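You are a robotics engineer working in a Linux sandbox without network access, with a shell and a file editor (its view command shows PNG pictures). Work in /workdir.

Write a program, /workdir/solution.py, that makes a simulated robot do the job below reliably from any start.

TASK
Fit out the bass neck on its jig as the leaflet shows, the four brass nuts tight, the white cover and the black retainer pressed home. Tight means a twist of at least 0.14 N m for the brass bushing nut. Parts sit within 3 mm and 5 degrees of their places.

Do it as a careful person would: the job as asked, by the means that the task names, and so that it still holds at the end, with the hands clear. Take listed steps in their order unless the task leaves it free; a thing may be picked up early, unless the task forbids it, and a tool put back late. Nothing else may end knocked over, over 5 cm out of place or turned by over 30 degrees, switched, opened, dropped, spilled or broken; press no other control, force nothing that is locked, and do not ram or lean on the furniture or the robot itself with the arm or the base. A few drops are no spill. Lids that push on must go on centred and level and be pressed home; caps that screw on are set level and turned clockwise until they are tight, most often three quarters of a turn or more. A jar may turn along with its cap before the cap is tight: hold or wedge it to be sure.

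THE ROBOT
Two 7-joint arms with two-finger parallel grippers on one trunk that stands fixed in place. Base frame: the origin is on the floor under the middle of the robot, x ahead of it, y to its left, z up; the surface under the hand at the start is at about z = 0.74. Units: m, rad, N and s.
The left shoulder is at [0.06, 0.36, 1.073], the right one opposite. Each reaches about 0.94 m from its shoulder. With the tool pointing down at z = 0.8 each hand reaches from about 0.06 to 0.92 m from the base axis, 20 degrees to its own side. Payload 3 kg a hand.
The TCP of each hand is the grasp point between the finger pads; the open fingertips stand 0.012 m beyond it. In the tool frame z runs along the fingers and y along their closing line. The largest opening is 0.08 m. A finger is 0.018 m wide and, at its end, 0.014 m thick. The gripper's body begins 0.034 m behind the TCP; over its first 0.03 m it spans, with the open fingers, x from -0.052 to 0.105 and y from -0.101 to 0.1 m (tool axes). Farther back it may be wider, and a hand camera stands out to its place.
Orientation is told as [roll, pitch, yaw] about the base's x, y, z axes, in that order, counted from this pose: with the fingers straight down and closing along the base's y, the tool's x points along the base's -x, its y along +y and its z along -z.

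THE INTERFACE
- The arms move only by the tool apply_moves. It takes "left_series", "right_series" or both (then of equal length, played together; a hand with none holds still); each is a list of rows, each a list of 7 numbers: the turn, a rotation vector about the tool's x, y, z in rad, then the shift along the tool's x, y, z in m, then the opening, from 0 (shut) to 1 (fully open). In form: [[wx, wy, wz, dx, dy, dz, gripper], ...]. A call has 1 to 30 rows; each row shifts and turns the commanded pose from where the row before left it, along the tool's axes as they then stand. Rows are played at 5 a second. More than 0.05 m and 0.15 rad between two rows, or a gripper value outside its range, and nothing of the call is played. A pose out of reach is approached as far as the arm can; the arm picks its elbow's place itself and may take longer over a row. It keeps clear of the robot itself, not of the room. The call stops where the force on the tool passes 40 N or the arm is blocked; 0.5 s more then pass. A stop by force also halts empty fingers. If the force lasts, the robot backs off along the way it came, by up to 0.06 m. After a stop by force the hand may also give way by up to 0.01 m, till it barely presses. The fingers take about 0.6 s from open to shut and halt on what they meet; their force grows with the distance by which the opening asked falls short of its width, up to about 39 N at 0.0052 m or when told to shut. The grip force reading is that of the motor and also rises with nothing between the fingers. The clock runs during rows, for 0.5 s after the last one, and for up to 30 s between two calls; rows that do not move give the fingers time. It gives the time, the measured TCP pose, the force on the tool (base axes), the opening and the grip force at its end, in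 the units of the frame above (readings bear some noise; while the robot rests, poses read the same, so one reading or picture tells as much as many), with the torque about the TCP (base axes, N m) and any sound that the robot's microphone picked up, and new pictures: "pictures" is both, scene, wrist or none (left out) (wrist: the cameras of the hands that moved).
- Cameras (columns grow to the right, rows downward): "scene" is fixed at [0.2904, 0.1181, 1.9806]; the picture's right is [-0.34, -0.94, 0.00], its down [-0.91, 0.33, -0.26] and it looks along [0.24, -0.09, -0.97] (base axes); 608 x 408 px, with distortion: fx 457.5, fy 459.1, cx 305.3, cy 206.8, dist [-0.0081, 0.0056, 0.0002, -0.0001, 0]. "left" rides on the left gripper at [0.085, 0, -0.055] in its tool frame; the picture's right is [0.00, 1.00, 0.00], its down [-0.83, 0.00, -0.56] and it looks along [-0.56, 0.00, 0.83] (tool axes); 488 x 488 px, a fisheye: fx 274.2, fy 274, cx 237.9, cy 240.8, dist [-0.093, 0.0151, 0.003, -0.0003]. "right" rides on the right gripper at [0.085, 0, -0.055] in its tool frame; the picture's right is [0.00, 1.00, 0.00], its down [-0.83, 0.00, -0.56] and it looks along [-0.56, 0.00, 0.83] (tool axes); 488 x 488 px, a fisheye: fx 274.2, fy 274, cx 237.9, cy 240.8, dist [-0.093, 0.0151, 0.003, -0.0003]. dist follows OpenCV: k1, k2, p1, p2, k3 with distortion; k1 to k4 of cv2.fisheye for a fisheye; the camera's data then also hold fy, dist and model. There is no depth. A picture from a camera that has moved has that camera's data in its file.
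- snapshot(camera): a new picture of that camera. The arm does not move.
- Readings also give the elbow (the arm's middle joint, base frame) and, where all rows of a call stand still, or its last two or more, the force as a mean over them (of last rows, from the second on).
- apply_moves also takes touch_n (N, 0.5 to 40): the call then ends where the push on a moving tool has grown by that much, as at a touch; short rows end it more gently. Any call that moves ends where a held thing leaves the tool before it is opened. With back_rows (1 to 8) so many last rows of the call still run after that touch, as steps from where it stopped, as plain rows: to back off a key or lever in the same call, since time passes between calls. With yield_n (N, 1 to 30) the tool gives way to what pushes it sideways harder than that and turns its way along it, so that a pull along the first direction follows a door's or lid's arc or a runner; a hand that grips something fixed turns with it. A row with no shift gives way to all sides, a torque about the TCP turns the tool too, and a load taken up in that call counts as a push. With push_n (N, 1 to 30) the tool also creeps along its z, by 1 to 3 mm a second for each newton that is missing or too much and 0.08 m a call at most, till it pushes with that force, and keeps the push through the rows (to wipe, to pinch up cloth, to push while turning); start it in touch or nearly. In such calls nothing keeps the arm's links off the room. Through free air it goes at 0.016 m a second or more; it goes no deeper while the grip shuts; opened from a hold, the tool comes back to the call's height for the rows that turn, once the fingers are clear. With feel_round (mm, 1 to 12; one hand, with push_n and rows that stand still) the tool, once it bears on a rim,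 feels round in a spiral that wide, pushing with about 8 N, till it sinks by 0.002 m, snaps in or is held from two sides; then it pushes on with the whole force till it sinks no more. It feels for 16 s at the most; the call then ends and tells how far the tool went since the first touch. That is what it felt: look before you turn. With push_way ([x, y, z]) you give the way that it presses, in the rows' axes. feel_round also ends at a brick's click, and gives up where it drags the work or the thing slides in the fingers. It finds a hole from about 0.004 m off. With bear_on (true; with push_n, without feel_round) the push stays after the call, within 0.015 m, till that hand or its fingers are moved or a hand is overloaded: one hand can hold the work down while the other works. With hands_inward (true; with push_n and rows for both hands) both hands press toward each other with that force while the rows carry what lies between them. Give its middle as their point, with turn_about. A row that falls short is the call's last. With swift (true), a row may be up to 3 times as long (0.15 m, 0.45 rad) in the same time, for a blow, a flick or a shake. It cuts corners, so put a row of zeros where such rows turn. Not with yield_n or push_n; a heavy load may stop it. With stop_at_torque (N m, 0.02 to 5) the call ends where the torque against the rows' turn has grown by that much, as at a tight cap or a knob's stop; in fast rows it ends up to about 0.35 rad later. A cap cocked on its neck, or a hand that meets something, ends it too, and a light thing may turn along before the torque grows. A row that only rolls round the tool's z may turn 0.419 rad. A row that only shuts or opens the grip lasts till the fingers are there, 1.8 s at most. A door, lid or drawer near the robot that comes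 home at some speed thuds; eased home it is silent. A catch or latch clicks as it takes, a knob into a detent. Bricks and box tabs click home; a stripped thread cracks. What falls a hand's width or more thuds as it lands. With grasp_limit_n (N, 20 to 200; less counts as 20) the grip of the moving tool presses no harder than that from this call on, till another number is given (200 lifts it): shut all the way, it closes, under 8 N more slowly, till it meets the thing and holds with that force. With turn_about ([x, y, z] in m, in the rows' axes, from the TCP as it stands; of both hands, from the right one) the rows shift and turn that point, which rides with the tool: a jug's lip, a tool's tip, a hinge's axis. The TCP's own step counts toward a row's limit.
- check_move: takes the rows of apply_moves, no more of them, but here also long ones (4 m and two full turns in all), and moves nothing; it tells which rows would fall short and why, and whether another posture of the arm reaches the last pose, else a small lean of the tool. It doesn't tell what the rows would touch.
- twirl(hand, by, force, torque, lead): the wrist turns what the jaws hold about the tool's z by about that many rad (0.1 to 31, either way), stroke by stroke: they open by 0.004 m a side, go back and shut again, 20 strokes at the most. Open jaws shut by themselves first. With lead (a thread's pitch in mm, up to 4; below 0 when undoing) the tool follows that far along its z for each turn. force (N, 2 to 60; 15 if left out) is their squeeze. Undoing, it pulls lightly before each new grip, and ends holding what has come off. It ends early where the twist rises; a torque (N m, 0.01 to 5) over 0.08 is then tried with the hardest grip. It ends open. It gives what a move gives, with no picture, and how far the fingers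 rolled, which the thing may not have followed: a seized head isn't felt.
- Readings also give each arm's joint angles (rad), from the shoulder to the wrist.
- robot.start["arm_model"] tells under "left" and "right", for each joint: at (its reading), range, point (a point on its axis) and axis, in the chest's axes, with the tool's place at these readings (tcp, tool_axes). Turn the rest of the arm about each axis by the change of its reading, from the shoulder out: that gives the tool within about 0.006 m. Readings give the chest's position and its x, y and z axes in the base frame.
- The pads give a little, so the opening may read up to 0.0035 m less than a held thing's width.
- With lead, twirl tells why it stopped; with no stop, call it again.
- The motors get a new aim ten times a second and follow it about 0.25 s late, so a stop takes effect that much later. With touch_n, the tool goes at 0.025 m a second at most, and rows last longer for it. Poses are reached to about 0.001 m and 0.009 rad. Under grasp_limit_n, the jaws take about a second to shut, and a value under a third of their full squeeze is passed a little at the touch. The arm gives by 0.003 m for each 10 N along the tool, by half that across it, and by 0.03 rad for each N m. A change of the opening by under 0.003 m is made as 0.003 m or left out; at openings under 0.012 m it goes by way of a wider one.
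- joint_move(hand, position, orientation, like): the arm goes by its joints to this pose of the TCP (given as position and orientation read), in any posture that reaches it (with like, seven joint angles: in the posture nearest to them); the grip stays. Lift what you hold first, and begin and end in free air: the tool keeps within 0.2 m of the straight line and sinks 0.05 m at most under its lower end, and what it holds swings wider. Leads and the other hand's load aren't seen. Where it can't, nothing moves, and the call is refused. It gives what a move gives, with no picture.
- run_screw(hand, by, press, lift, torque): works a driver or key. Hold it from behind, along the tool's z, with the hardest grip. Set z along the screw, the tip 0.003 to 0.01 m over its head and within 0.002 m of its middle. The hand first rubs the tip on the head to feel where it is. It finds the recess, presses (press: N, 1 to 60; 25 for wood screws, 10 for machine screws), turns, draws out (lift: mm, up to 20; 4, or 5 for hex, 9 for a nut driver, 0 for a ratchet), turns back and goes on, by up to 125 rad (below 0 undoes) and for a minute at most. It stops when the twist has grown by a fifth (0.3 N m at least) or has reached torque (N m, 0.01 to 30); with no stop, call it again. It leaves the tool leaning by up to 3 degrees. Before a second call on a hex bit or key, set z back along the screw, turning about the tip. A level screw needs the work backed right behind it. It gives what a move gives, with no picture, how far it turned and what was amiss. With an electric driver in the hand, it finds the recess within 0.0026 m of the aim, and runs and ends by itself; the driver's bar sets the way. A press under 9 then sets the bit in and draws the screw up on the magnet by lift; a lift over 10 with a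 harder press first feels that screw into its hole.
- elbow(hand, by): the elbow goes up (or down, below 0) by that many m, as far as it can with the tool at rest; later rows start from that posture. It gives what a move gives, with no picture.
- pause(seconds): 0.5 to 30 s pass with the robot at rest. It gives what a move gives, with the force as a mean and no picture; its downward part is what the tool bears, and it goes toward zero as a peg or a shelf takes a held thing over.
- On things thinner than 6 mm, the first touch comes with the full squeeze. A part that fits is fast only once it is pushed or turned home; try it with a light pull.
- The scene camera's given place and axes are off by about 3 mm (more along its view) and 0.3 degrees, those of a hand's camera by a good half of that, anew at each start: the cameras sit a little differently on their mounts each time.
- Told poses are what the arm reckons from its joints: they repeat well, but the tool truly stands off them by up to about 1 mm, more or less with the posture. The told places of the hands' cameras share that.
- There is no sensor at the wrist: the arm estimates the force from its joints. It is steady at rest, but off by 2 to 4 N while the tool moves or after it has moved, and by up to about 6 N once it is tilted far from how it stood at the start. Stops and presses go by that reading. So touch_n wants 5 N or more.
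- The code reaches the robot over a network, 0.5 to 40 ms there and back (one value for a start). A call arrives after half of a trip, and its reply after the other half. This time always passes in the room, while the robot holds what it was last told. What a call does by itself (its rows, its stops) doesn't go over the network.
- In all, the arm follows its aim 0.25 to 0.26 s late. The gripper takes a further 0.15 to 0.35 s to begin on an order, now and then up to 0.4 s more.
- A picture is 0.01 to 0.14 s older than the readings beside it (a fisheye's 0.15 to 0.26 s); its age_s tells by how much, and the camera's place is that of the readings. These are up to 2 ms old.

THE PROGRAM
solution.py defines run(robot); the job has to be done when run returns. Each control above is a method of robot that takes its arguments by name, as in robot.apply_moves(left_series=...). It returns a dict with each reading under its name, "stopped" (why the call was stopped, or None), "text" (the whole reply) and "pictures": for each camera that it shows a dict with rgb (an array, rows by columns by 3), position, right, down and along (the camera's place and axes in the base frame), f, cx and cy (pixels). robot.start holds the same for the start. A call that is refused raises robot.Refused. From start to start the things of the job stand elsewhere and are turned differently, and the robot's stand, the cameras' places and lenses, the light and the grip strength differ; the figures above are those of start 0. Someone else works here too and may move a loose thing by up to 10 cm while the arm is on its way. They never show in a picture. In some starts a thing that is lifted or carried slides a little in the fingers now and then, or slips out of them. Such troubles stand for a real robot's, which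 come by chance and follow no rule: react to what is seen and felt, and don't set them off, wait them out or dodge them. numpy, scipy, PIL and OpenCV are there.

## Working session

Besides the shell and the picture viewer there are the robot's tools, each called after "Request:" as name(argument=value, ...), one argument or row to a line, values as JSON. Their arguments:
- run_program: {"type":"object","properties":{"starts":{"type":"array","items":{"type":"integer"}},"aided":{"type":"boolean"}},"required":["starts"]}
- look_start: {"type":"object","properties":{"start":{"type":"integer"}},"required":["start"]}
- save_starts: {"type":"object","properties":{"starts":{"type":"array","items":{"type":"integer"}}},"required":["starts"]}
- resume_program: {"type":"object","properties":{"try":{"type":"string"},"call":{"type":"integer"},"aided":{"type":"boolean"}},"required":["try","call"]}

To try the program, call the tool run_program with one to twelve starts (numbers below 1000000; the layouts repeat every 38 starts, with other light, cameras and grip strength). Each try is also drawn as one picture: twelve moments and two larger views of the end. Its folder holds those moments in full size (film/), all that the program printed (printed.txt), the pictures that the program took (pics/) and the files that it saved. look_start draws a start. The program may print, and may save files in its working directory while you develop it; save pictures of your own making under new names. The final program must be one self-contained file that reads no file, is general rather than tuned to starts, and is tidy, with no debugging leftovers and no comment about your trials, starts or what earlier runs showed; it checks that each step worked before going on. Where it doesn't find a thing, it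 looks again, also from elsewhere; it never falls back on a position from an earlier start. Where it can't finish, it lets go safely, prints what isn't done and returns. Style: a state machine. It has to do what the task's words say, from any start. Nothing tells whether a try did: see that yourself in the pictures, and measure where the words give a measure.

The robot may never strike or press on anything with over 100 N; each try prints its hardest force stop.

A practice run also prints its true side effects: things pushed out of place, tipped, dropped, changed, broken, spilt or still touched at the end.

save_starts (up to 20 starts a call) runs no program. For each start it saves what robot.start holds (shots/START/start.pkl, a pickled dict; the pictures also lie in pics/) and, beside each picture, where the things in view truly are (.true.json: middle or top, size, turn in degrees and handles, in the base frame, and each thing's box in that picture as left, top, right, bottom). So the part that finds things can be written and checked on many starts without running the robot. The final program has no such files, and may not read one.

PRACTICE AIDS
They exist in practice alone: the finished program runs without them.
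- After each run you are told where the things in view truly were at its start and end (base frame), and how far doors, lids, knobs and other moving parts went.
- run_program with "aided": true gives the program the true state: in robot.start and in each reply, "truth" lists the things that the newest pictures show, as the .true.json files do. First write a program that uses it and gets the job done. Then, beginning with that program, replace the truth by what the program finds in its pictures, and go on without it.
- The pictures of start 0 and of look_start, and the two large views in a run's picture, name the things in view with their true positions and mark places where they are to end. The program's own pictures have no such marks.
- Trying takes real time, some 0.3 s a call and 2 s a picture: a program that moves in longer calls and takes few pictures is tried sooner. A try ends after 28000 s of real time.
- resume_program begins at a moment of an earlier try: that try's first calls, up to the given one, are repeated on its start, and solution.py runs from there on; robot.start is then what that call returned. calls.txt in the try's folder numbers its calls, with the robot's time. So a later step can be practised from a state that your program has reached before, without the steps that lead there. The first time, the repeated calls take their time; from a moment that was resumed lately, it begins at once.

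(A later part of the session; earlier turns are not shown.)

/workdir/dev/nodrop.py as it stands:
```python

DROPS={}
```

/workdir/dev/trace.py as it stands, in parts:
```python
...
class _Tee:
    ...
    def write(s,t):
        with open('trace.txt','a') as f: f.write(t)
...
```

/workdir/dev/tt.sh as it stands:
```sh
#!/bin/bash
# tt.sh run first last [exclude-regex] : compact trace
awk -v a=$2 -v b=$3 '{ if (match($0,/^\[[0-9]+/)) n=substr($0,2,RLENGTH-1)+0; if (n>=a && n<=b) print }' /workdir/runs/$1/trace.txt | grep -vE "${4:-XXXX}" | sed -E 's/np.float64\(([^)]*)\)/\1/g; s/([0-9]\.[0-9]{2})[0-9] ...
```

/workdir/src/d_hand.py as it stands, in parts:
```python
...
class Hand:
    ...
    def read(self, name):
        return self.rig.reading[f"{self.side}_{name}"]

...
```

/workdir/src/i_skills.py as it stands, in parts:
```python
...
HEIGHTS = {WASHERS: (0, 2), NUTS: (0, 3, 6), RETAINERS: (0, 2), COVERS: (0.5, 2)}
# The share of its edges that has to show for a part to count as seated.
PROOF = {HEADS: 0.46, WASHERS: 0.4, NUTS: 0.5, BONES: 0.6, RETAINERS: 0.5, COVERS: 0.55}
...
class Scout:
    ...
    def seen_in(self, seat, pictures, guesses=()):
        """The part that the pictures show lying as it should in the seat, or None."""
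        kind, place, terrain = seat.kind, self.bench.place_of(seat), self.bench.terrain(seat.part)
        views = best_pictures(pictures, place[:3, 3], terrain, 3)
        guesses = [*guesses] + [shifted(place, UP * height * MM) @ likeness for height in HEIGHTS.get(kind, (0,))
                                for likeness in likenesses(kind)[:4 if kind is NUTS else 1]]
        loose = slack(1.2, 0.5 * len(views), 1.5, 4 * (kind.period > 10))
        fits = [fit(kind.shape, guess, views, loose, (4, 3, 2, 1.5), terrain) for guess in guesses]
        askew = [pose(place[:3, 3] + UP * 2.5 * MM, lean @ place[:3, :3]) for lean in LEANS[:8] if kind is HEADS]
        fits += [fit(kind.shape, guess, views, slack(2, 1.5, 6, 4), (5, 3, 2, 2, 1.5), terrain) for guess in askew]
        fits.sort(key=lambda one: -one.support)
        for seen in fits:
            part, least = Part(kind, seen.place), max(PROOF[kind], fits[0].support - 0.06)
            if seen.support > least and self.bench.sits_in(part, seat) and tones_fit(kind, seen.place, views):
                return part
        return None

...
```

```bash
cd /workdir; for s in 13 16 21 24; do echo "== $s"; n=$(grep -m1 'STATE RETAINER' runs/026_start$s/trace.txt | sed -E 's/^\[([0-9]+).*/\1/'); dev/tt.sh 026_start$s $n 2000 'STATE|sure|grasp|anchor|search_near|found in' 150 | head -36; done
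```

```text
== 13
[366] MOVE retainer [596 -436 750] seat right>right cost 0.0 lean 0,0 w19 p0.0
[374] inhand [-0.1 0.3 -0.2] [-0.2 -0.3 0] s=0.59/0.59 n=58 0.0176
[374] drift [0.31 0.39 0.2] s=0.69 n=251
[383] insert True off [-0.14 0.11 -0.69] [0.24 -0.09 -0.07]
[386] seen_in retainer 1/1 True s=0.62 n=54 tones [-0.27 0.1 -0] off [-0.5 0.2 -0] TRUE [0.566 -0.027 0.802] -134.0 0
[391] push 22 {} went [-0.2 -0.3 -1.1] z 821.9 F [-5.5 -3.4 23.2] ['heard: snap']
[393] seen_in retainer 1/1 True s=0.59 n=51 tones [-0.36 0.09 -0] off [-0.2 -1 1.8] TRUE [0.566 -0.028 0.8] -134.0 0
[394] MOVE cover [440 -141 745] spot right>right cost 0.4 lean 0,0 w40 p0.3
[402] inhand [-0.1 0.2 -0.2] [-0 -0.8 -0.2] s=0.59/0.59 n=100 0.0389
[411] examine cover [357.23 -44.43 740.11] [0.15 0.24 -150.08] -> ['[357.35 -44.67 739.92] [-0 0 -150.43]']
[411] MOVE cover [357 -45 745] seat right>right cost 0.1 lean 0,0 w22 p0.0
[420] inhand [0.2 -0.1 -0] [-0.1 -0 -0.9] s=0.67/0.67 n=94 0.0202
[420] drift [0.23 -0.28 0.5] s=0.51 n=339
[424] bears_on -0.85
[425] push 12 {'feel_round': 2} went [-1.7 0.6 -4.4] z 810.4 F [-1.3 -7.1 8.5] []
[425] insert True off [-1.62 0.77 0.26] [0.22 -0.09 -0.48]
[428] seen_in cover 1/1 True s=0.81 n=142 tones [0.82 0.14 0.02] off [0.3 -1.4 3] TRUE [0.564 0.049 0.799] -89.0 0
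[432] push 22 {} went [0.4 0.6 -1.4] z 814.5 F [-4.3 -3.2 21.5] ['heard: snap']
[434] seen_in cover 1/1 True s=0.82 n=126 tones [0.79 0.13 0.02] off [-0.7 -0.1 0.6] TRUE [0.565 0.05 0.798] -90.0 0
[441] seen_in nut 3/3 True s=0.72 n=345 tones [0.34 0.82 0.1] off [0.4 -0.2 5.8] TRUE [0.589 -0.06 0.81] 105.0 0
[441] seen_in nut 3/3 True s=0.69 n=376 tones [0.2 0.82 0.1] off [0.4 -0.4 5.6] TRUE [0.541 -0.06 0.81] 165.0 0
[441] seen_in nut 3/3 True s=0.68 n=355 tones [-0.04 0.84 0.11] off [0.3 0 5.8] TRUE [0.589 0.005 0.81] -60.0 0
[441] seen_in nut 3/3 True s=0.68 n=360 tones [0.15 0.8 0.12] off [0.4 -0.2 5.7] TRUE [0.541 0.005 0.81] -135.0 0
[441] seen_in bone nut 3/3 True s=0.80 n=303 tones [0.4 0.24 0.04] off [-0.7 -0 0] TRUE [0.565 0.088 0.811] 90.0 0
[441] seen_in retainer 3/3 True s=0.56 n=163 tones [-0.3 0.05 -0] off [0 -0.2 -0.4] TRUE [0.565 -0.027 0.8] -134.0 0
[441] seen_in cover 3/3 True s=0.81 n=380 tones [0.98 0.12 0.02] off [0.2 -0.1 1.2] TRUE [0.565 0.05 0.798] -90.0 0
The neck is fitted out.
== 16
[358] MOVE retainer [390 -161 750] seat right>right cost 0.0 lean 0,0 w19 p0.0
[366] inhand [-0.1 0.1 -0.8] [-0.1 -0.1 -0] s=0.64/0.64 n=59 0.0178
[366] drift [-0.05 0.24 0.06] s=0.69 n=233
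[374] insert True off [0.21 0.21 -0.74] [0.19 0.17 0.22]
[377] seen_in retainer 1/1 True s=0.73 n=55 tones [-0.47 0.05 -0.01] off [0.1 0.1 1.2] TRUE [0.566 0.023 0.802] -157.0 0
[380] push 22 {} went [-0.5 0.3 -1.1] z 822.0 F [-7.9 -6.2 20.8] ['heard: snap']
[382] seen_in retainer 1/1 True s=0.59 n=51 tones [-0.41 0.04 -0.01] off [-0.4 -0.4 0] TRUE [0.566 0.023 0.8] -157.0 0
[383] MOVE cover [629 -167 753] spot right>right cost 0.3 lean 0,0 w40 p0.3
COVER: the cover has slipped out of the fingers
[405] TRUTH [([442 -143 745] -47 180)]
[406] MOVE cover [442 -143 745] seat left>right cost 1.1 lean 0,0 w40 p0.7
[420] inhand [0.1 0.1 0] [-0 0.9 0.1] s=0.58/0.58 n=131 0.0389
[431] inhand [-0.1 -0.1 -0.1] [-0.1 -0.9 -0.6] s=0.65/0.65 n=93 0.0203
[431] drift [0.16 -0.36 0.08] s=0.54 n=331
[433] insert True off [-0.47 0.11 -0.65] [-0.03 0.26 0.37]
[436] seen_in cover 1/1 True s=0.86 n=126 tones [0.67 0.1 0.01] off [1 -0.5 2] TRUE [0.566 0.099 0.799] -90.0 0
[441] push 22 {} went [-0.1 0.2 -1.1] z 814.5 F [-2.4 -0.9 21.8] ['heard: snap']
[443] seen_in cover 1/1 True s=0.88 n=126 tones [0.69 0.09 0.01] off [0.5 -0 0.5] TRUE [0.566 0.099 0.798] -90.0 0
[450] seen_in nut 3/3 True s=0.75 n=337 tones [0.28 0.8 0.11] off [-0.6 -0.4 6] TRUE [0.589 -0.009 0.81] 165.0 0
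[450] seen_in nut 3/3 True s=0.73 n=375 tones [0.03 0.8 0.06] off [-0.3 -0.4 5.6] TRUE [0.541 -0.01 0.81] 45.0 0
[450] seen_in nut 3/3 True s=0.73 n=354 tones [-0.15 0.8 0.1] off [-0.5 -0.3 5.8] TRUE [0.589 0.056 0.81] -120.0 0
[450] seen_in nut 3/3 True s=0.72 n=371 tones [0.02 0.78 0.13] off [0 -0.3 5.7] TRUE [0.541 0.055 0.81] 0.0 0
[450] seen_in bone nut 3/3 True s=0.82 n=304 tones [0.16 0.23 0.03] off [-0.9 0.1 -0.4] TRUE [0.565 0.137 0.811] 90.0 0
[450] seen_in retainer 3/3 True s=0.64 n=163 tones [-0.24 0.02 -0.01] off [-0.2 0 -0.6] TRUE [0.566 0.023 0.8] -157.0 0
[450] seen_in cover 3/3 True s=0.83 n=380 tones [0.89 0.06 0.01] off [0 -0 0.9] TRUE [0.566 0.099 0.798] -90.0 0
[454] UNWIND right [-0.197 -0.546 -0.325 2.637 -0.19 1.038 -0.382]
The neck is fitted out.
== 21
[330] MOVE retainer [664 -262 758] seat right>right cost 0.0 lean 0,0 w19 p0.0
[338] inhand [-0.1 -0.2 -0.5] [0.4 -0.1 -0] s=0.69/0.69 n=58 0.0178
[338] drift [-0.28 0.23 0.16] s=0.70 n=393
[341] insert True off [0.27 -0.2 -0.85] [-0 0.18 0.19]
[344] seen_in retainer 1/1 True s=0.65 n=55 tones [-0.34 0.04 -0] off [1 0.1 1.9] TRUE [0.616 0.072 0.802] 58.0 0
[347] push 22 {} went [0.1 1.2 -1.2] z 822.0 F [-3.3 -3.6 23.2] ['heard: snap']
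[349] seen_in retainer 1/1 True s=0.53 n=51 tones [-0.31 0.03 -0.02] off [-0.2 -0.5 0] TRUE [0.615 0.073 0.8] 58.0 0
[350] MOVE cover [885 -174 745] spot right>right cost 2.4 lean 25,25 w40 p0.3
[358] inhand [-0.9 0.1 -0.4] [0.2 -0.7 -2.1] s=0.67/0.67 n=114 0.0389
[367] examine cover [435.54 -38.55 740.04] [0.33 0.07 -149.78] -> ['[435.69 -38.79 739.78] [-0 0 -151.99]']
[367] MOVE cover [436 -39 745] seat right>right cost 0.1 lean 0,0 w22 p0.0
[375] inhand [-0.4 0.2 -0.2] [0.4 -0.1 0.7] s=0.73/0.73 n=91 0.0202
[375] drift [0.03 0.19 0.24] s=0.56 n=337
[378] bears_on -1.44
[379] push 12 {'feel_round': 2} went [-0.7 -1.4 -3.8] z 810.6 F [2.4 0.6 3.7] ['it sank and bears again or is held from two sides; the com']
[379] insert True off [-0.29 -1.07 0.96] [0.22 -0.28 -0.36]
[382] seen_in cover 1/1 True s=0.86 n=142 tones [0.83 0.08 0.02] off [2.1 -0.4 2.8] TRUE [0.615 0.148 0.799] -91.0 0
[387] push 22 {} went [0.1 0.2 -1.3] z 814.5 F [-6.3 -4.7 22] ['heard: snap']
[389] seen_in cover 1/1 True s=0.89 n=126 tones [0.79 0.07 0.02] off [1.1 0.4 0.6] TRUE [0.615 0.148 0.798] -91.0 0
[396] seen_in nut 3/3 True s=0.79 n=343 tones [0.12 0.78 0.11] off [-0.4 0.6 5.6] TRUE [0.639 0.04 0.81] 105.0 0
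[396] seen_in nut 3/3 True s=0.77 n=348 tones [0.01 0.8 0.12] off [-0.4 0.4 5.5] TRUE [0.591 0.04 0.81] -15.0 0
[396] seen_in nut 3/3 True s=0.74 n=350 tones [0.02 0.81 0.11] off [-0.4 0.4 5.5] TRUE [0.639 0.105 0.81] 1.0 0
[396] seen_in nut 3/3 True s=0.74 n=355 tones [0.06 0.81 0.1] off [-0.4 0.3 5.5] TRUE [0.591 0.105 0.81] 60.0 0
[396] seen_in bone nut 3/3 True s=0.88 n=297 tones [1.04 0.21 0.04] off [-0.4 -0.5 -0.5] TRUE [0.615 0.186 0.811] -90.0 0
[396] seen_in retainer 3/3 True s=0.58 n=165 tones [-0.51 0.02 -0.01] off [-0.3 0.1 -0.5] TRUE [0.615 0.072 0.8] 58.0 0
[396] seen_in cover 3/3 True s=0.72 n=380 tones [1.01 0.08 0.02] off [0.2 0 0.7] TRUE [0.615 0.148 0.798] -91.0 0
The neck is fitted out.
== 24
[379] MOVE retainer [814 111 750] seat left>right cost 2.1 lean 0,0 w5 p0.8
[389] inhand [-0.1 -0 -0.2] [0 -0.4 -0] s=0.84/0.84 n=34 0.0038
[400] inhand [-0.1 -0 -0.6] [0.1 -0.4 0] s=0.76/0.76 n=58 0.0177
[400] drift [0.18 0.54 -0.01] s=0.73 n=261
[404] insert True off [0.25 0.33 -1.84] [-0.14 -0.05 0.14]
[407] seen_in retainer 1/1 True s=0.71 n=55 tones [-0.46 0.02 -0] off [0.1 0.1 0.1] TRUE [0.716 0.022 0.802] -10.0 0
[410] push 22 {} went [0.4 0.2 -1.2] z 822.0 F [-7 -3 21.6] ['heard: snap']
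[412] seen_in retainer 1/1 True s=0.51 n=51 tones [-0.59 0.02 -0] off [-0.2 0.2 0] TRUE [0.716 0.023 0.8] -11.0 0
[413] MOVE cover [704 -357 745] seat right>right cost 1.3 lean 10,10 w22 p0.2
[421] inhand [0.1 0.5 1] [1.2 -4.4 7.8] s=0.61/0.42 n=97 SLID 0.02
[421] drift [0.07 -0.65 0.61] s=0.58 n=330
[429] bears_on -0.02
[430] push 12 {'feel_round': 2} went [0.6 0.7 -5.1] z 812.4 F [-1.3 -0.6 2.3] ['it sank and bears again or is held from two sides; the com']
[430] insert True off [0.38 0.58 -0.41] [0.3 -0.02 -0.01]
[433] seen_in cover 1/1 True s=0.81 n=128 tones [0.62 0.06 0.02] off [0.2 -0.7 2.2] TRUE [0.715 0.099 0.799] -92.0 0
[438] push 22 {} went [0.3 0 -1.2] z 815.0 F [-8.7 5.1 21.7] ['heard: snap']
[440] seen_in cover 1/1 True s=0.90 n=126 tones [0.54 0 0.02] off [0.4 0.5 0.6] TRUE [0.716 0.099 0.798] -91.0 0
[447] seen_in nut 3/3 True s=0.83 n=349 tones [-0 0.74 0.09] off [-0.2 -0.5 5.8] TRUE [0.739 -0.01 0.81] -135.0 0
[447] seen_in nut 3/3 True s=0.79 n=351 tones [0.01 0.74 0.11] off [0.1 -0.5 6] TRUE [0.691 -0.01 0.81] 46.0 0
[447] seen_in nut 3/3 True s=0.77 n=367 tones [-0.19 0.75 0.09] off [0.2 -0.3 5.8] TRUE [0.739 0.055 0.81] -30.0 0
[447] seen_in nut 3/3 True s=0.76 n=344 tones [-0.14 0.75 0.11] off [0.2 -0.4 5.7] TRUE [0.691 0.055 0.81] 45.0 0
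[447] seen_in bone nut 3/3 True s=0.86 n=300 tones [0.6 0.14 0.04] off [0.5 -0.5 -0.2] TRUE [0.716 0.137 0.811] -90.0 0
[447] seen_in retainer 3/3 True s=0.67 n=165 tones [-0.61 -0.04 -0] off [-0 0.3 -0.6] TRUE [0.716 0.022 0.8] -11.0 0
[447] seen_in cover 3/3 True s=0.72 n=380 tones [0.69 0.01 0.02] off [0.2 0 0.7] TRUE [0.716 0.099 0.798] -91.0 0
The neck is fitted out.
```

```bash
cd /workdir && grep -h -B4 -A6 '^NUTS:' runs/026_start{16,24}/trace.txt | cut -c1-170; grep -h "passes 40\|force on the tool passed\|passed 40" runs/026_start{16,21}/log.txt | cut -c1-420; for s in 13 16 21 24; do grep -h 'drift\|insert\|push' runs/026_start$s/trace.txt | head -11 | cut -c1-110; echo; done
```

```text
[255 t=410] STATE NUTS real 623
[255 t=410] MOVE brass nut [579.0, -265.0, 752.0] seat right>right cost 0.0 lean 0,0 w19 p0.0
[257 t=415]  sure brass nut [-0.08, 0.06, 0.01] [0.0, -0.0, 3.49] s=0.79 n=124
[260 t=420]  grasp w 0.0184 want 0.019 miss [-0.49, 0.0, -0.42]
NUTS: the brass nut has slipped out of the fingers
[263 t=423] STATE RECOVER real 637
[271 t=438]  found in 1s [('bras', [567.0, -188.0, 752.0], np.float64(0.67), 0)]
[271 t=438]  search_near [ 0.562 -0.147  0.807] missing {}
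[277 t=450]  anchor [0.53, 0.16, 0.04] [-0.11, -0.11, 0.03] s=0.62 n=2494
[277 t=450]  TRUTH [([313, -15, 744], 43.0, 0), ([814, -288, 744], -156.0, 0), ([567, -188, 752], -85.0, 0), ([589, -9, 810], 165.0, 0)]
[278 t=451] STATE NUTS real 665
--
[313 t=520] STATE NUTS real 780
[313 t=520] MOVE brass nut [491.0, -71.0, 744.0] seat right>right cost 0.0 lean 0,0 w19 p0.0
[315 t=524]  sure brass nut [0.0, -0.04, 0.01] [0.0, -0.0, 0.22] s=0.78 n=124
[318 t=527]  grasp w 0.0183 want 0.019 miss [0.1, 0.0, -0.11]
NUTS: the brass nut has slipped out of the fingers
[321 t=531] STATE RECOVER real 789
[329 t=546]  found in 1s [('bras', [570.0, -26.0, 744.0], np.float64(0.68), 0)]
[329 t=546]  search_near [0.605 0.001 0.812] missing {}
[335 t=557]  anchor [0.45, -0.08, -0.23] [-0.01, -0.19, -0.01] s=0.59 n=2463
[335 t=557]  TRUTH [([569, -26, 744], -6.0, 0), ([739, 55, 810], -30.0, 0), ([739, -10, 810], -135.0, 0), ([691, -10, 810], 46.0, 0)]
[336 t=558] STATE NUTS real 818
414 t=660.5 apply_moves {'left_series': '1 rows sum [0.0, 0.0, 0.0, 0.0, 0.0, 0.0] g=0.000'} -> stop=stopped in row 1 (left hand): the force on the tool passed its limit at 40 N (the readings are from after the stop); the commanded pose is now the measured one position=[0.4423, -0.143, 0.7524] orientation=[-0.002, 0.0, -2.381] force=[0.5, 0.1, 1.2] torque=[-0.04, 0.1, 0.09] width=0.0445 grasp_force=0.4 joint angles=[
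257 t=446.1 apply_moves {'right_series': '4 rows sum [0.0007, 0.0, 0.0014, -0.0, -0.0, 0.016] g=0.312', 'touch_n': 7} -> stop=stopped in row 4 (right hand): the force on the tool passed its limit at 40 N (the readings are from after the stop); the commanded pose is now the measured one position=[0.5304, 0.225, 0.7532] orientation=[0.002, -0.087, -0.307] force=[1.6, 3.8, 2.5] torque=[-0.36, 0.17, -0.33] width=0.0252 g
[95 t=217]  drift [-0.04, 0.06, -0.02] s=0.70 n=324
[99 t=223]  insert True off [0.1, 0.52, -0.91] [-0.0, -0.14, -0.06]
[110 t=237]  drift [0.21, 0.02, -0.02] s=0.66 n=240
[112 t=241]  insert True off [0.16, -0.85, 0.04] [0.12, 0.03, 0.1]
[123 t=260]  drift [-0.01, 0.16, -0.1] s=0.55 n=224
[127 t=266]  insert True off [-0.01, -0.1, 0.3] [-0.07, -0.08, -0.15]
[138 t=284]  drift [-0.02, 0.06, -0.24] s=0.61 n=236
[140 t=287]  insert True off [0.16, -0.1, 0.48] [0.04, -0.25, 0.04]
[198 t=382]  insert True off [-0.08, 0.32, -0.01] [0.09, 0.08, 0.0]
[211 t=399]  insert True off [-0.06, 0.1, -0.64] [-0.13, -0.06, -0.11]
[224 t=418]  insert True off [-0.03, 0.02, -0.87] [-0.14, -0.02, 0.1]

[53 t=120]  drift [-0.04, -0.09, -0.02] s=0.70 n=318
[59 t=129]  insert True off [-0.11, -0.02, 0.33] [0.3, 0.01, -0.22]
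[70 t=144]  drift [0.35, -0.07, 0.13] s=0.68 n=294
[73 t=149]  insert True off [0.29, -0.02, 0.18] [0.13, -0.1, -0.05]
[85 t=168]  drift [0.06, -0.16, 0.08] s=0.75 n=267
[92 t=178]  insert True off [0.18, 0.08, 0.21] [0.03, 0.14, 0.05]
[103 t=194]  drift [0.12, 0.04, -0.11] s=0.73 n=258
[112 t=205]  insert True off [0.24, 0.56, 0.38] [0.06, -0.04, -0.07]
[181 t=304]  insert True off [0.17, 0.11, 0.48] [-0.16, -0.11, 0.07]
[194 t=321]  insert True off [0.13, -0.55, -0.78] [-0.31, 0.16, -0.04]
[212 t=346]  insert True off [0.18, -0.0, -0.87] [0.09, -0.25, -0.37]

[70 t=151]  drift [0.11, 0.1, -0.2] s=0.78 n=278
[74 t=157]  insert True off [-0.13, 0.16, -0.6] [0.24, -0.08, -0.05]
[86 t=173]  drift [0.07, 0.12, -0.11] s=0.68 n=167
[90 t=179]  insert True off [0.57, -0.35, 0.5] [-0.04, -0.12, -0.13]
[101 t=197]  drift [-0.11, 0.15, -0.01] s=0.71 n=246
[107 t=205]  insert True off [0.2, 0.1, 0.08] [0.05, 0.09, -0.08]
[118 t=226]  drift [0.04, -0.05, -0.17] s=0.65 n=222
[126 t=240]  push 8 {'feel_round': 3} went [0.4, -2.9, -5.3] z 798.1 F [1.2, 2.6, 1.3] ['stopped in row 3 (rig
[126 t=240]  insert True off [0.53, -2.54, -0.02] [-0.22, 0.07, -0.11]
[181 t=333]  insert True off [0.27, 0.21, -0.31] [0.12, -0.1, -0.04]
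[196 t=354]  insert True off [0.43, -0.07, -1.18] [-0.06, 0.05, 0.04]

[90 t=191]  drift [-0.22, 0.0, -0.22] s=0.74 n=319
[97 t=201]  insert True off [-0.43, -0.19, 0.62] [0.15, 0.08, -0.06]
[110 t=223]  drift [0.27, -0.17, -0.16] s=0.73 n=279
[118 t=233]  insert True off [0.0, -0.21, -0.31] [-0.18, 0.0, -0.13]
[129 t=251]  drift [-0.21, -0.04, 0.02] s=0.67 n=269
[135 t=258]  insert True off [0.12, 0.13, -0.12] [-0.1, 0.01, -0.03]
[146 t=275]  drift [-0.07, -0.29, -0.08] s=0.55 n=225
[152 t=284]  insert True off [0.2, -0.21, -0.28] [0.01, 0.12, 0.4]
[204 t=372]  insert True off [0.05, -0.09, -1.11] [-0.15, 0.21, 0.3]
[218 t=392]  insert True off [0.12, -0.05, -0.89] [0.21, 0.3, 0.07]
[235 t=414]  insert True off [-0.07, 0.2, -0.25] [-0.09, -0.06, -0.19]
```

```bash
cd /workdir && python3 - <<'EOF'
def sub(path, old, new):
    s=open(path).read(); assert s.count(old)==1,(path,old,s.count(old)); open(path,'w').write(s.replace(old,new))
I='src/i_skills.py'
sub(I,'''# The share of its edges that has to show for a part to count as seated.''','''# The share of its edges that has to show for a part to count as seated; less will do once it was felt to be fast.''')
sub(I,'''max(PROOF[kind], fits[0].support - 0.06)''','''max(PROOF[kind] - 0.12 * seat.fastened, fits[0].support - 0.06)''')
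EOF
dev/build.sh trace.py drop.py nodrop.py
```

```text
2685 solution.py
```

Request:
run_program(
  starts=[5,22,25,26,27,30,32,36],
  aided=true,
)

```text
start 5: the program ran to its end; ended at 809 s after 450 calls; force stops 3, the hardest at 40 N; side effects: none; picture: runs/027_start5/film.png
truly, at the start (base frame, m): machine head middle [0.322, -0.201, 0.767], turned -168.0 degrees; machine head middle [0.339, -0.314, 0.767], turned -174.0 degrees; machine head middle [0.418, -0.264, 0.767], turned -33.0 degrees; machine head middle [0.376, -0.17, 0.767], turned -173.0 degrees; bass neck middle [0.385, 0.314, 0.753], turned -93.0 degrees; headstock washer middle [0.525, -0.077, 0.757], turned -90.0 degrees; headstock washer middle [0.525, -0.129, 0.757], turned -90.0 degrees; headstock washer middle [0.525, -0.181, 0.757], turned -90.0 degrees; headstock washer middle [0.525, -0.233, 0.757], turned -90.0 degrees; bone string nut middle [0.616, -0.047, 0.754], turned -71.0 degrees; brass bushing nut middle [0.48, 0.152, 0.744], turned -113.0 degrees; brass bushing nut middle [0.458, -0.127, 0.744], turned 162.0 degrees; brass bushing nut middle [0.505, -0.383, 0.744], turned 30.0 degrees; brass bushing nut middle [0.657, -0.302, 0.744], turned -6.0 degrees; truss rod cover middle [0.538, -0.02, 0.745], turned 26.0 degrees; round string retainer middle [0.446, -0.197, 0.75], turned -77.0 degrees
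truly, at the end (base frame, m): machine head middle [0.519, 0.04, 0.797], turned 90.0 degrees; machine head middle [0.612, 0.105, 0.797], turned -90.0 degrees; machine head middle [0.612, 0.04, 0.797], turned -90.0 degrees; machine head middle [0.519, 0.105, 0.797], turned 90.0 degrees; bass neck middle [0.565, 0.366, 0.797], turned -90.0 degrees; headstock washer middle [0.542, 0.105, 0.8], turned -31.0 degrees; headstock washer middle [0.589, 0.039, 0.8], turned -33.0 degrees; headstock washer middle [0.59, 0.104, 0.8], turned -15.0 degrees; headstock washer middle [0.542, 0.039, 0.8], turned -15.0 degrees; bone string nut middle [0.565, 0.186, 0.811], turned -90.0 degrees; brass bushing nut middle [0.541, 0.105, 0.81], turned 0.0 degrees; brass bushing nut middle [0.589, 0.04, 0.81], turned 165.0 degrees; brass bushing nut middle [0.589, 0.105, 0.81], turned 60.0 degrees; brass bushing nut middle [0.541, 0.04, 0.81], turned 60.0 degrees; truss rod cover middle [0.566, 0.148, 0.798], turned -90.0 degrees; round string retainer middle [0.566, 0.072, 0.8], turned -59.0 degrees
DONE {} [450 t=809] real 1284

start 22: the program ran to its end; ended at 815 s after 439 calls; force stops 0; side effects: none; picture: runs/027_start22/film.png
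truly, at the start (base frame, m): machine head middle [0.526, -0.233, 0.767], turned 116.0 degrees; machine head middle [0.435, -0.288, 0.767], turned -42.0 degrees; machine head middle [0.555, -0.084, 0.767], turned -179.0 degrees; machine head middle [0.541, -0.347, 0.767], turned -84.0 degrees; bass neck middle [0.473, 0.329, 0.753], turned -90.0 degrees; headstock washer middle [0.625, -0.077, 0.757], turned -90.0 degrees; headstock washer middle [0.625, -0.129, 0.757], turned -90.0 degrees; headstock washer middle [0.625, -0.181, 0.757], turned -90.0 degrees; headstock washer middle [0.625, -0.233, 0.757], turned -90.0 degrees; bone string nut middle [0.503, -0.092, 0.746], turned 99.0 degrees; brass bushing nut middle [0.553, 0.097, 0.744], turned 156.0 degrees; brass bushing nut middle [0.544, -0.162, 0.744], turned -144.0 degrees; brass bushing nut middle [0.73, -0.332, 0.744], turned -77.0 degrees; brass bushing nut middle [0.781, -0.364, 0.744], turned -36.0 degrees; truss rod cover middle [0.813, -0.284, 0.745], turned 169.0 degrees; round string retainer middle [0.446, -0.077, 0.75], turned -170.0 degrees
truly, at the end (base frame, m): machine head middle [0.619, 0.04, 0.797], turned 90.0 degrees; machine head middle [0.712, 0.106, 0.797], turned -90.0 degrees; machine head middle [0.712, 0.04, 0.797], turned -90.0 degrees; machine head middle [0.619, 0.105, 0.797], turned 90.0 degrees; bass neck middle [0.665, 0.366, 0.797], turned -90.0 degrees; headstock washer middle [0.69, 0.04, 0.8], turned -40.0 degrees; headstock washer middle [0.642, 0.105, 0.8], turned -15.0 degrees; headstock washer middle [0.69, 0.105, 0.8], turned -45.0 degrees; headstock washer middle [0.642, 0.04, 0.8], turned -31.0 degrees; bone string nut middle [0.665, 0.187, 0.811],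 turned -89.0 degrees; brass bushing nut middle [0.689, 0.04, 0.81], turned -135.0 degrees; brass bushing nut middle [0.641, 0.04, 0.81], turned -135.0 degrees; brass bushing nut middle [0.641, 0.105, 0.81], turned -60.0 degrees; brass bushing nut middle [0.689, 0.105, 0.81], turned -15.0 degrees; truss rod cover middle [0.666, 0.149, 0.798], turned -91.0 degrees; round string retainer middle [0.666, 0.073, 0.8], turned -170.0 degrees
DONE {'MACHINE_HEADS': 1} [439 t=815] real 1371

start 25: the program ran to its end; ended at 751 s after 445 calls; force stops 0; side effects: none; picture: runs/027_start25/film.png
truly, at the start (base frame, m): machine head middle [0.461, -0.114, 0.767], turned 0.0 degrees; machine head middle [0.522, -0.253, 0.767], turned -108.0 degrees; machine head middle [0.559, -0.326, 0.767], turned -111.0 degrees; machine head middle [0.656, -0.486, 0.767], turned 32.0 degrees; bass neck middle [0.545, 0.231, 0.753], turned -91.0 degrees; headstock washer middle [0.675, -0.227, 0.757], turned -90.0 degrees; headstock washer middle [0.675, -0.279, 0.757], turned -90.0 degrees; headstock washer middle [0.675, -0.331, 0.757], turned -90.0 degrees; headstock washer middle [0.675, -0.383, 0.757], turned -90.0 degrees; bone string nut middle [0.549, -0.399, 0.746], turned -176.0 degrees; brass bushing nut middle [0.742, -0.296, 0.752], turned 120.0 degrees; brass bushing nut middle [0.568, -0.497, 0.744], turned 132.0 degrees; brass bushing nut middle [0.801, -0.046, 0.744], turned 109.0 degrees; brass bushing nut middle [0.89, -0.435, 0.744], turned 66.0 degrees; truss rod cover middle [0.717, -0.173, 0.745], turned 2.0 degrees; round string retainer middle [0.725, -0.411, 0.758], turned 11.0 degrees
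truly, at the end (base frame, m): machine head middle [0.668, -0.044, 0.797], turned 90.0 degrees; machine head middle [0.762, -0.044, 0.797], turned -90.0 degrees; machine head middle [0.669, -0.109, 0.797], turned 90.0 degrees; machine head middle [0.762, -0.109, 0.797], turned -90.0 degrees; bass neck middle [0.715, 0.218, 0.797], turned -90.0 degrees; headstock washer middle [0.739, -0.109, 0.8], turned -54.0 degrees; headstock washer middle [0.692, -0.109, 0.8], turned -47.0 degrees; headstock washer middle [0.74, -0.044, 0.8], turned -47.0 degrees; headstock washer middle [0.691, -0.044, 0.8], turned -31.0 degrees; bone string nut middle [0.715, 0.038, 0.811], turned 90.0 degrees; brass bushing nut middle [0.739, -0.109, 0.81], turned 150.0 degrees; brass bushing nut middle [0.691, -0.109, 0.81], turned 151.0 degrees; brass bushing nut middle [0.739, -0.044, 0.81], turned 166.0 degrees; brass bushing nut middle [0.691, -0.044, 0.81], turned 165.0 degrees; truss rod cover middle [0.715, 0.0, 0.798], turned -90.0 degrees; round string retainer middle [0.715, -0.076, 0.8], turned 42.0 degrees
DONE {} [445 t=751] real 1196

start 26: the program ran to its end; ended at 603 s after 361 calls; force stops 0; side effects: none; picture: runs/027_start26/film.png
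truly, at the start (base frame, m): machine head middle [0.432, -0.105, 0.767], turned 4.0 degrees; machine head middle [0.479, -0.497, 0.767], turned 119.0 degrees; machine head middle [0.501, -0.196, 0.767], turned 87.0 degrees; machine head middle [0.513, -0.407, 0.767], turned -155.0 degrees; bass neck middle [0.533, 0.231, 0.753], turned -94.0 degrees; headstock washer middle [0.625, -0.227, 0.757], turned -90.0 degrees; headstock washer middle [0.625, -0.279, 0.757], turned -90.0 degrees; headstock washer middle [0.625, -0.331, 0.757], turned -90.0 degrees; headstock washer middle [0.625, -0.383, 0.757], turned -90.0 degrees; bone string nut middle [0.699, -0.476, 0.746], turned -33.0 degrees; brass bushing nut middle [0.702, -0.414, 0.752], turned -167.0 degrees; brass bushing nut middle [0.51, -0.305, 0.744], turned 144.0 degrees; brass bushing nut middle [0.756, -0.2, 0.752], turned -159.0 degrees; brass bushing nut middle [0.903, -0.408, 0.744], turned 152.0 degrees; truss rod cover middle [0.684, -0.21, 0.753], turned -72.0 degrees; round string retainer middle [0.82, -0.353, 0.75], turned 38.0 degrees
truly, at the end (base frame, m): machine head middle [0.618, -0.045, 0.797], turned 90.0 degrees; machine head middle [0.712, -0.044, 0.797], turned -90.0 degrees; machine head middle [0.712, -0.109, 0.797], turned -90.0 degrees; machine head middle [0.618, -0.11, 0.797], turned 90.0 degrees; bass neck middle [0.663, 0.217, 0.797], turned -90.0 degrees; headstock washer middle [0.69, -0.109, 0.8], turned -47.0 degrees; headstock washer middle [0.641, -0.109, 0.8], turned -31.0 degrees; headstock washer middle [0.642, -0.045, 0.8], turned -31.0 degrees; headstock washer middle [0.689, -0.044, 0.8], turned -32.0 degrees; bone string nut middle [0.664, 0.038, 0.811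], turned -89.0 degrees; brass bushing nut middle [0.641, -0.11, 0.81], turned -134.0 degrees; brass bushing nut middle [0.689, -0.109, 0.81], turned 149.0 degrees; brass bushing nut middle [0.689, -0.044, 0.81], turned 165.0 degrees; brass bushing nut middle [0.641, -0.045, 0.81], turned -136.0 degrees; truss rod cover middle [0.665, 0.0, 0.798], turned -89.0 degrees; round string retainer middle [0.665, -0.077, 0.8], turned 75.0 degrees
DONE {} [361 t=603] real 981

start 27: the program ran to its end; ended at 1498 s after 638 calls; force stops 0; side effects: none; picture: runs/027_start27/film.png
truly, at the start (base frame, m): machine head middle [0.374, -0.012, 0.767], turned -31.0 degrees; machine head middle [0.29, 0.032, 0.767], turned 116.0 degrees; machine head middle [0.535, -0.23, 0.767], turned 13.0 degrees; machine head middle [0.389, -0.153, 0.767], turned 84.0 degrees; bass neck middle [0.346, 0.47, 0.753], turned -95.0 degrees; headstock washer middle [0.475, 0.023, 0.757], turned -90.0 degrees; headstock washer middle [0.475, -0.029, 0.757], turned -90.0 degrees; headstock washer middle [0.475, -0.081, 0.757], turned -90.0 degrees; headstock washer middle [0.475, -0.133, 0.757], turned -90.0 degrees; bone string nut middle [0.769, -0.113, 0.746], turned 104.0 degrees; brass bushing nut middle [0.338, -0.082, 0.744], turned -74.0 degrees; brass bushing nut middle [0.469, -0.224, 0.744], turned 85.0 degrees; brass bushing nut middle [0.517, -0.152, 0.752], turned -113.0 degrees; brass bushing nut middle [0.281, -0.07, 0.744], turned 118.0 degrees; truss rod cover middle [0.619, -0.095, 0.749], turned -116.0 degrees; round string retainer middle [0.528, 0.009, 0.758], turned -67.0 degrees
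truly, at the end (base frame, m): machine head middle [0.562, 0.14, 0.797], turned -90.0 degrees; machine head middle [0.469, 0.205, 0.797], turned 90.0 degrees; machine head middle [0.469, 0.14, 0.797], turned 90.0 degrees; machine head middle [0.562, 0.205, 0.797], turned -90.0 degrees; bass neck middle [0.516, 0.466, 0.797], turned -90.0 degrees; headstock washer middle [0.54, 0.139, 0.8], turned -23.0 degrees; headstock washer middle [0.492, 0.14, 0.8], turned -21.0 degrees; headstock washer middle [0.492, 0.204, 0.8], turned -5.0 degrees; headstock washer middle [0.54, 0.204, 0.8], turned -22.0 degrees; bone string nut middle [0.517, 0.286, 0.811], turned 90.0 degrees; brass bushing nut middle [0.491, 0.205, 0.81], turned -44.0 degrees; brass bushing nut middle [0.539, 0.14, 0.81], turned 119.0 degrees; brass bushing nut middle [0.539, 0.205, 0.81], turned -120.0 degrees; brass bushing nut middle [0.491, 0.14, 0.81], turned 120.0 degrees; truss rod cover middle [0.516, 0.248, 0.798], turned -90.0 degrees; round string retainer middle [0.516, 0.172, 0.8], turned -68.0 degrees
DONE {'COVER': 6} [638 t=1498] real 2303

start 30: the program ran to its end; ended at 781 s after 471 calls; force stops 0; side effects: none; picture: runs/027_start30/film.png
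truly, at the start (base frame, m): machine head middle [0.415, -0.113, 0.767], turned 95.0 degrees; machine head middle [0.389, -0.181, 0.767], turned -88.0 degrees; machine head middle [0.393, -0.264, 0.767], turned -55.0 degrees; machine head middle [0.36, -0.361, 0.767], turned 150.0 degrees; bass neck middle [0.36, 0.311, 0.753], turned -89.0 degrees; headstock washer middle [0.539, -0.106, 0.757], turned -90.0 degrees; headstock washer middle [0.539, -0.158, 0.757], turned -90.0 degrees; headstock washer middle [0.539, -0.21, 0.757], turned -90.0 degrees; headstock washer middle [0.539, -0.262, 0.757], turned -90.0 degrees; bone string nut middle [0.666, -0.082, 0.754], turned 90.0 degrees; brass bushing nut middle [0.504, -0.4, 0.744], turned 11.0 degrees; brass bushing nut middle [0.676, 0.023, 0.744], turned -143.0 degrees; brass bushing nut middle [0.317, -0.11, 0.744], turned 121.0 degrees; brass bushing nut middle [0.461, 0.097, 0.744], turned 16.0 degrees; truss rod cover middle [0.612, -0.386, 0.745], turned -151.0 degrees; round string retainer middle [0.469, -0.174, 0.75], turned -102.0 degrees
truly, at the end (base frame, m): machine head middle [0.612, -0.01, 0.797], turned -90.0 degrees; machine head middle [0.519, -0.01, 0.797], turned 90.0 degrees; machine head middle [0.612, 0.055, 0.797], turned -90.0 degrees; machine head middle [0.519, 0.055, 0.797], turned 90.0 degrees; bass neck middle [0.564, 0.317, 0.797], turned -90.0 degrees; headstock washer middle [0.542, 0.055, 0.8], turned -23.0 degrees; headstock washer middle [0.59, 0.055, 0.8], turned -22.0 degrees; headstock washer middle [0.542, -0.01, 0.8], turned -36.0 degrees; headstock washer middle [0.59, -0.01, 0.8], turned -36.0 degrees; bone string nut middle [0.565, 0.138, 0.811], turned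 90.0 degrees; brass bushing nut middle [0.589, -0.01, 0.81], turned 46.0 degrees; brass bushing nut middle [0.541, 0.055, 0.81], turned -59.0 degrees; brass bushing nut middle [0.541, -0.01, 0.81], turned 105.0 degrees; brass bushing nut middle [0.589, 0.055, 0.81], turned 120.0 degrees; truss rod cover middle [0.566, 0.099, 0.798], turned -89.0 degrees; round string retainer middle [0.566, 0.023, 0.8], turned -73.0 degrees
DONE {'RETAINER': 1} [471 t=781] real 1356

start 32: the program ran to its end; ended at 759 s after 456 calls; force stops 0; side effects: none; picture: runs/027_start32/film.png
truly, at the start (base frame, m): machine head middle [0.495, -0.249, 0.767], turned -68.0 degrees; machine head middle [0.538, -0.162, 0.767], turned -94.0 degrees; machine head middle [0.425, -0.184, 0.767], turned -2.0 degrees; machine head middle [0.491, -0.395, 0.767], turned -5.0 degrees; bass neck middle [0.519, 0.334, 0.753], turned -87.0 degrees; headstock washer middle [0.625, -0.127, 0.757], turned -90.0 degrees; headstock washer middle [0.625, -0.179, 0.757], turned -90.0 degrees; headstock washer middle [0.625, -0.231, 0.757], turned -90.0 degrees; headstock washer middle [0.625, -0.283, 0.757], turned -90.0 degrees; bone string nut middle [0.905, -0.276, 0.746], turned 116.0 degrees; brass bushing nut middle [0.661, -0.086, 0.748], turned 43.0 degrees; brass bushing nut middle [0.417, 0.08, 0.744], turned 144.0 degrees; brass bushing nut middle [0.684, -0.187, 0.752], turned 8.0 degrees; brass bushing nut middle [0.693, -0.373, 0.744], turned 148.0 degrees; truss rod cover middle [0.702, -0.302, 0.753], turned 0.0 degrees; round string retainer middle [0.784, 0.063, 0.75], turned -132.0 degrees
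truly, at the end (base frame, m): machine head middle [0.712, 0.055, 0.797], turned -90.0 degrees; machine head middle [0.712, -0.01, 0.797], turned -90.0 degrees; machine head middle [0.618, 0.055, 0.797], turned 90.0 degrees; machine head middle [0.619, -0.01, 0.797], turned 90.0 degrees; bass neck middle [0.664, 0.316, 0.797], turned -90.0 degrees; headstock washer middle [0.69, -0.01, 0.8], turned -32.0 degrees; headstock washer middle [0.642, -0.01, 0.8], turned -46.0 degrees; headstock washer middle [0.641, 0.055, 0.8], turned -39.0 degrees; headstock washer middle [0.69, 0.055, 0.8], turned -37.0 degrees; bone string nut middle [0.664, 0.137, 0.811], turned 91.0 degrees; brass bushing nut middle [0.641, 0.055, 0.81], turned 32.0 degrees; brass bushing nut middle [0.689, 0.055, 0.81], turned 106.0 degrees; brass bushing nut middle [0.689, -0.01, 0.81], turned 45.0 degrees; brass bushing nut middle [0.641, -0.01, 0.81], turned 166.0 degrees; truss rod cover middle [0.665, 0.099, 0.798], turned -90.0 degrees; round string retainer middle [0.666, 0.023, 0.8], turned 171.0 degrees
DONE {'NECK': 1} [456 t=759] real 1315

start 36: the program ran to its end; ended at 694 s after 405 calls; force stops 0; side effects: none; picture: runs/027_start36/film.png
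truly, at the start (base frame, m): machine head middle [0.387, -0.174, 0.767], turned -102.0 degrees; machine head middle [0.403, -0.275, 0.767], turned 25.0 degrees; machine head middle [0.347, -0.449, 0.767], turned -142.0 degrees; machine head middle [0.511, -0.441, 0.767], turned -11.0 degrees; bass neck middle [0.397, 0.241, 0.753], turned -90.0 degrees; headstock washer middle [0.5, -0.183, 0.757], turned -83.0 degrees; headstock washer middle [0.506, -0.234, 0.757], turned -83.0 degrees; headstock washer middle [0.512, -0.286, 0.757], turned -83.0 degrees; headstock washer middle [0.518, -0.338, 0.757], turned -83.0 degrees; bone string nut middle [0.707, -0.434, 0.746], turned 125.0 degrees; brass bushing nut middle [0.312, -0.096, 0.744], turned -106.0 degrees; brass bushing nut middle [0.782, -0.251, 0.744], turned 123.0 degrees; brass bushing nut middle [0.57, -0.216, 0.752], turned -147.0 degrees; brass bushing nut middle [0.633, -0.143, 0.752], turned -34.0 degrees; truss rod cover middle [0.713, -0.326, 0.745], turned 37.0 degrees; round string retainer middle [0.486, 0.007, 0.75], turned 111.0 degrees
truly, at the end (base frame, m): machine head middle [0.612, -0.06, 0.797], turned -90.0 degrees; machine head middle [0.518, 0.005, 0.797], turned 90.0 degrees; machine head middle [0.612, 0.006, 0.797], turned -90.0 degrees; machine head middle [0.519, -0.06, 0.797], turned 90.0 degrees; bass neck middle [0.564, 0.266, 0.797], turned -90.0 degrees; headstock washer middle [0.59, -0.06, 0.8], turned -39.0 degrees; headstock washer middle [0.542, -0.06, 0.8], turned -39.0 degrees; headstock washer middle [0.589, 0.005, 0.8], turned -39.0 degrees; headstock washer middle [0.542, 0.005, 0.8], turned -39.0 degrees; bone string nut middle [0.565, 0.087, 0.811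], turned 91.0 degrees; brass bushing nut middle [0.589, 0.006, 0.81], turned -135.0 degrees; brass bushing nut middle [0.541, -0.06, 0.81], turned 166.0 degrees; brass bushing nut middle [0.589, -0.06, 0.81], turned -135.0 degrees; brass bushing nut middle [0.541, 0.005, 0.81], turned 46.0 degrees; truss rod cover middle [0.566, 0.049, 0.798], turned -90.0 degrees; round string retainer middle [0.566, -0.028, 0.8], turned -157.0 degrees
DONE {} [405 t=694] real 1286
```

```bash
cd /workdir; n=$(grep -m1 'STATE COVER' runs/027_start27/trace.txt | sed -E 's/^\[([0-9]+).*/\1/'); dev/tt.sh 027_start27 $n 2000 'STATE|anchor|seen_in (nut|bone|retainer|brass)' 200 | head -70; grep -m3 'found in' runs/027_start27/trace.txt | sed -E 's/np.float64//g' | cut -c1-700
```

```text
[372] MOVE cover [619 -95 749] seat right>right cost 0.9 lean 15,10 w22 p0.2
[374] sure cover [-0.28 0.04 0.14] [-0.91 2.14 0.12] s=0.70 n=142
[378] grasp w 0.0279 want 0.0216 miss None
COVER: the fingers did not shut on the cover as they should
[386] found in 1s [('cove' [620 -107 748] 0.67 26)]
[390] examine cover [618.53 -107.12 743.41] [-31.69 4.66 -125.23] -> ['[618.36 -107.14 744.17] [-32.06 5.41 -124.93]']
[390] search_near [ 0.619 -0.095 0.749] missing {}
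[396] TRUTH [([621 -107 749] -125 27)]
COVER: no grip serves for the part as it lies
[409] examine cover [618.36 -107.14 744.17] [-32.06 5.41 -124.93] -> ['[618.43 -106.73 743.97] [-30.44 6.82 -125.86]']
[409] found in 0s []
[409] search_near [ 0.62 -0.107 0.749] missing {}
[415] TRUTH [([621 -107 749] -125 27)]
COVER: no grip serves for the part as it lies
[428] examine cover [618.43 -106.73 743.97] [-30.44 6.82 -125.86] -> ['[618.11 -106.68 744.06] [-32.93 8.16 -125.15]']
[428] found in 0s []
[428] search_near [ 0.62 -0.106 0.748] missing {}
[434] TRUTH [([621 -107 749] -125 27)]
COVER: no grip serves for the part as it lies
[447] examine cover [618.11 -106.68 744.06] [-32.93 8.16 -125.15] -> ['[618.17 -106.68 743.77] [-31.44 8.36 -125.83]']
[447] found in 0s []
[447] search_near [ 0.62 -0.106 0.748] missing {}
[453] TRUTH [([621 -107 749] -125 27)]
[460] found in 9s []
[460] search_near [ 0.62 -0.106 0.748] missing {'cover': 1}
[466] found in 8s []
[466] search_near [ 0.615 -0.207 0.776] missing {'cover': 1}
[472] found in 11s [('cove' [490 185 808] 0.43 34)]
[476] examine cover [493.01 184.58 803.98] [-9.03 -33.35 25.58] -> []
[476] found in 13s []
[476] search_near [0.615 0.023 0.776] missing {'cover': 1}
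[482] found in 5s []
[482] search_near [ 0.385 -0.207 0.776] missing {'cover': 1}
[488] found in 11s [('cove' [560 158 807] 0.47 20)]
[492] examine cover [560.42 156.68 802.92] [-19.85 6.36 67.87] -> []
[492] found in 14s []
[492] search_near [0.385 0.023 0.776] missing {'cover': 1}
[498] seen_in cover 3/3 False s=0.34 n=376 tones [0.13 0.27 -0.41] off [0 -0.1 3.3] 
[498] found in 10s [('cove' [516 426 820] 0.48 163)]
[503] examine cover [515.89 427.34 824.72] [133.99 -96.4 13.4] -> []
[503] found in 14s [('cove' [513 439 816] 0.46 0)]
[507] examine cover [512.91 438.96 810.71] [-0 -0 9.46] -> []
[507] found in 15s []
[507] search_near [0.615 0.253 0.776] missing {'cover': 1}
[513] found in 11s []
[513] search_near [0.385 0.253 0.776] missing {'cover': 1}
[519] found in 12s [('cove' [512 631 816] 0.51 31)]
[523] examine cover [511.58 633.58 811.44] [-6.53 43.64 -157.55] -> []
[523] found in 15s [('cove' [521 384 815] 0.46 41)]
[527] examine cover [521.19 387.21 811.8] [7.44 59.55 -158.75] -> []
[527] found in 17s [('cove' [516 535 815] 0.45 42)]
[531] examine cover [515.81 531.52 811.24] [-41.94 4.22 6.56] -> []
[531] search_near [0.615 0.473 0.776] missing {'cover': 1}
[537] found in 9s [('cove' [506 345 816] 0.49 31)]
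[541] examine cover [506.17 347.06 811.46] [30.96 0.44 1.58] -> []
[541] found in 14s []
[541] search_near [0.385 0.473 0.776] missing {'cover': 1}
[547] found in 13s [('cove' [518 551 820] 0.5 141)]
[551] examine cover [518.29 548.31 824.2] [-9.18 167.08 58.3] -> []
[551] found in 16s [('cove' [524 792 816] 0.51 31)]
[555] examine cover [523.88 794.73 811.44] [-1.92 -46.84 169.1] -> []
[555] found in 18s [('cove' [516 660 816] 0.45 42)]
[559] examine cover [516.23 662.88 812.25] [41.95 -2.69 6.14] -> []
[559] search_near [0.615 0.693 0.776] missing {'cover': 1}
[565] found in 13s [('cove' [507 802 815] 0.54 40)]
[569] examine cover [507.34 799 811.25] [0.29 -61.23 -166.67] -> []
[569] found in 14s []
[569] search_near [0.385 0.693 0.776] missing {'cover': 1}
COVER: a cover is nowhere to be seen
[577] found in 9s [('cove' [620 -107 748] 0.6 23)]
[37 t=74]  found in 23s [('mach', [373.0, -11.0, 767.0], (0.65), 0), ('mach', [534.0, -229.0, 766.0], (0.67), 0), ('mach', [388.0, -152.0, 767.0], (0.63), 0), ('mach', [288.0, 34.0, 767.0], (0.62), 0), ('cove', [619.0, -95.0, 748.0], (0.67), 24), ('bone', [769.0, -113.0, 746.0], (0.76), 0), ('bras', [468.0, -224.0, 744.0], (0.63), 0), ('bras', [280.0, -69.0, 744.0], (0.63), 0), ('bras', [517.0, -151.0, 752.0], (0.67), 0), ('bras', [337.0, -81.0, 744.0], (0.61), 0), ('wash', [474.0, 24.0, 757.0], (0.68), 0), ('wash', [474.0, -28.0, 757.0], (0.63), 0), ('wash', [474.0, -132.0, 757.0], (0.68), 0), ('wash', [474.0, -80.0, 757.0], (0.65), 0), ('reta', [527.0, 10.0, 758.0], (0.65), 0)]
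[386 t=672]  found in 1s [('cove', [620.0, -107.0, 748.0], (0.67), 26)]
[409 t=730]  found in 0s []
```

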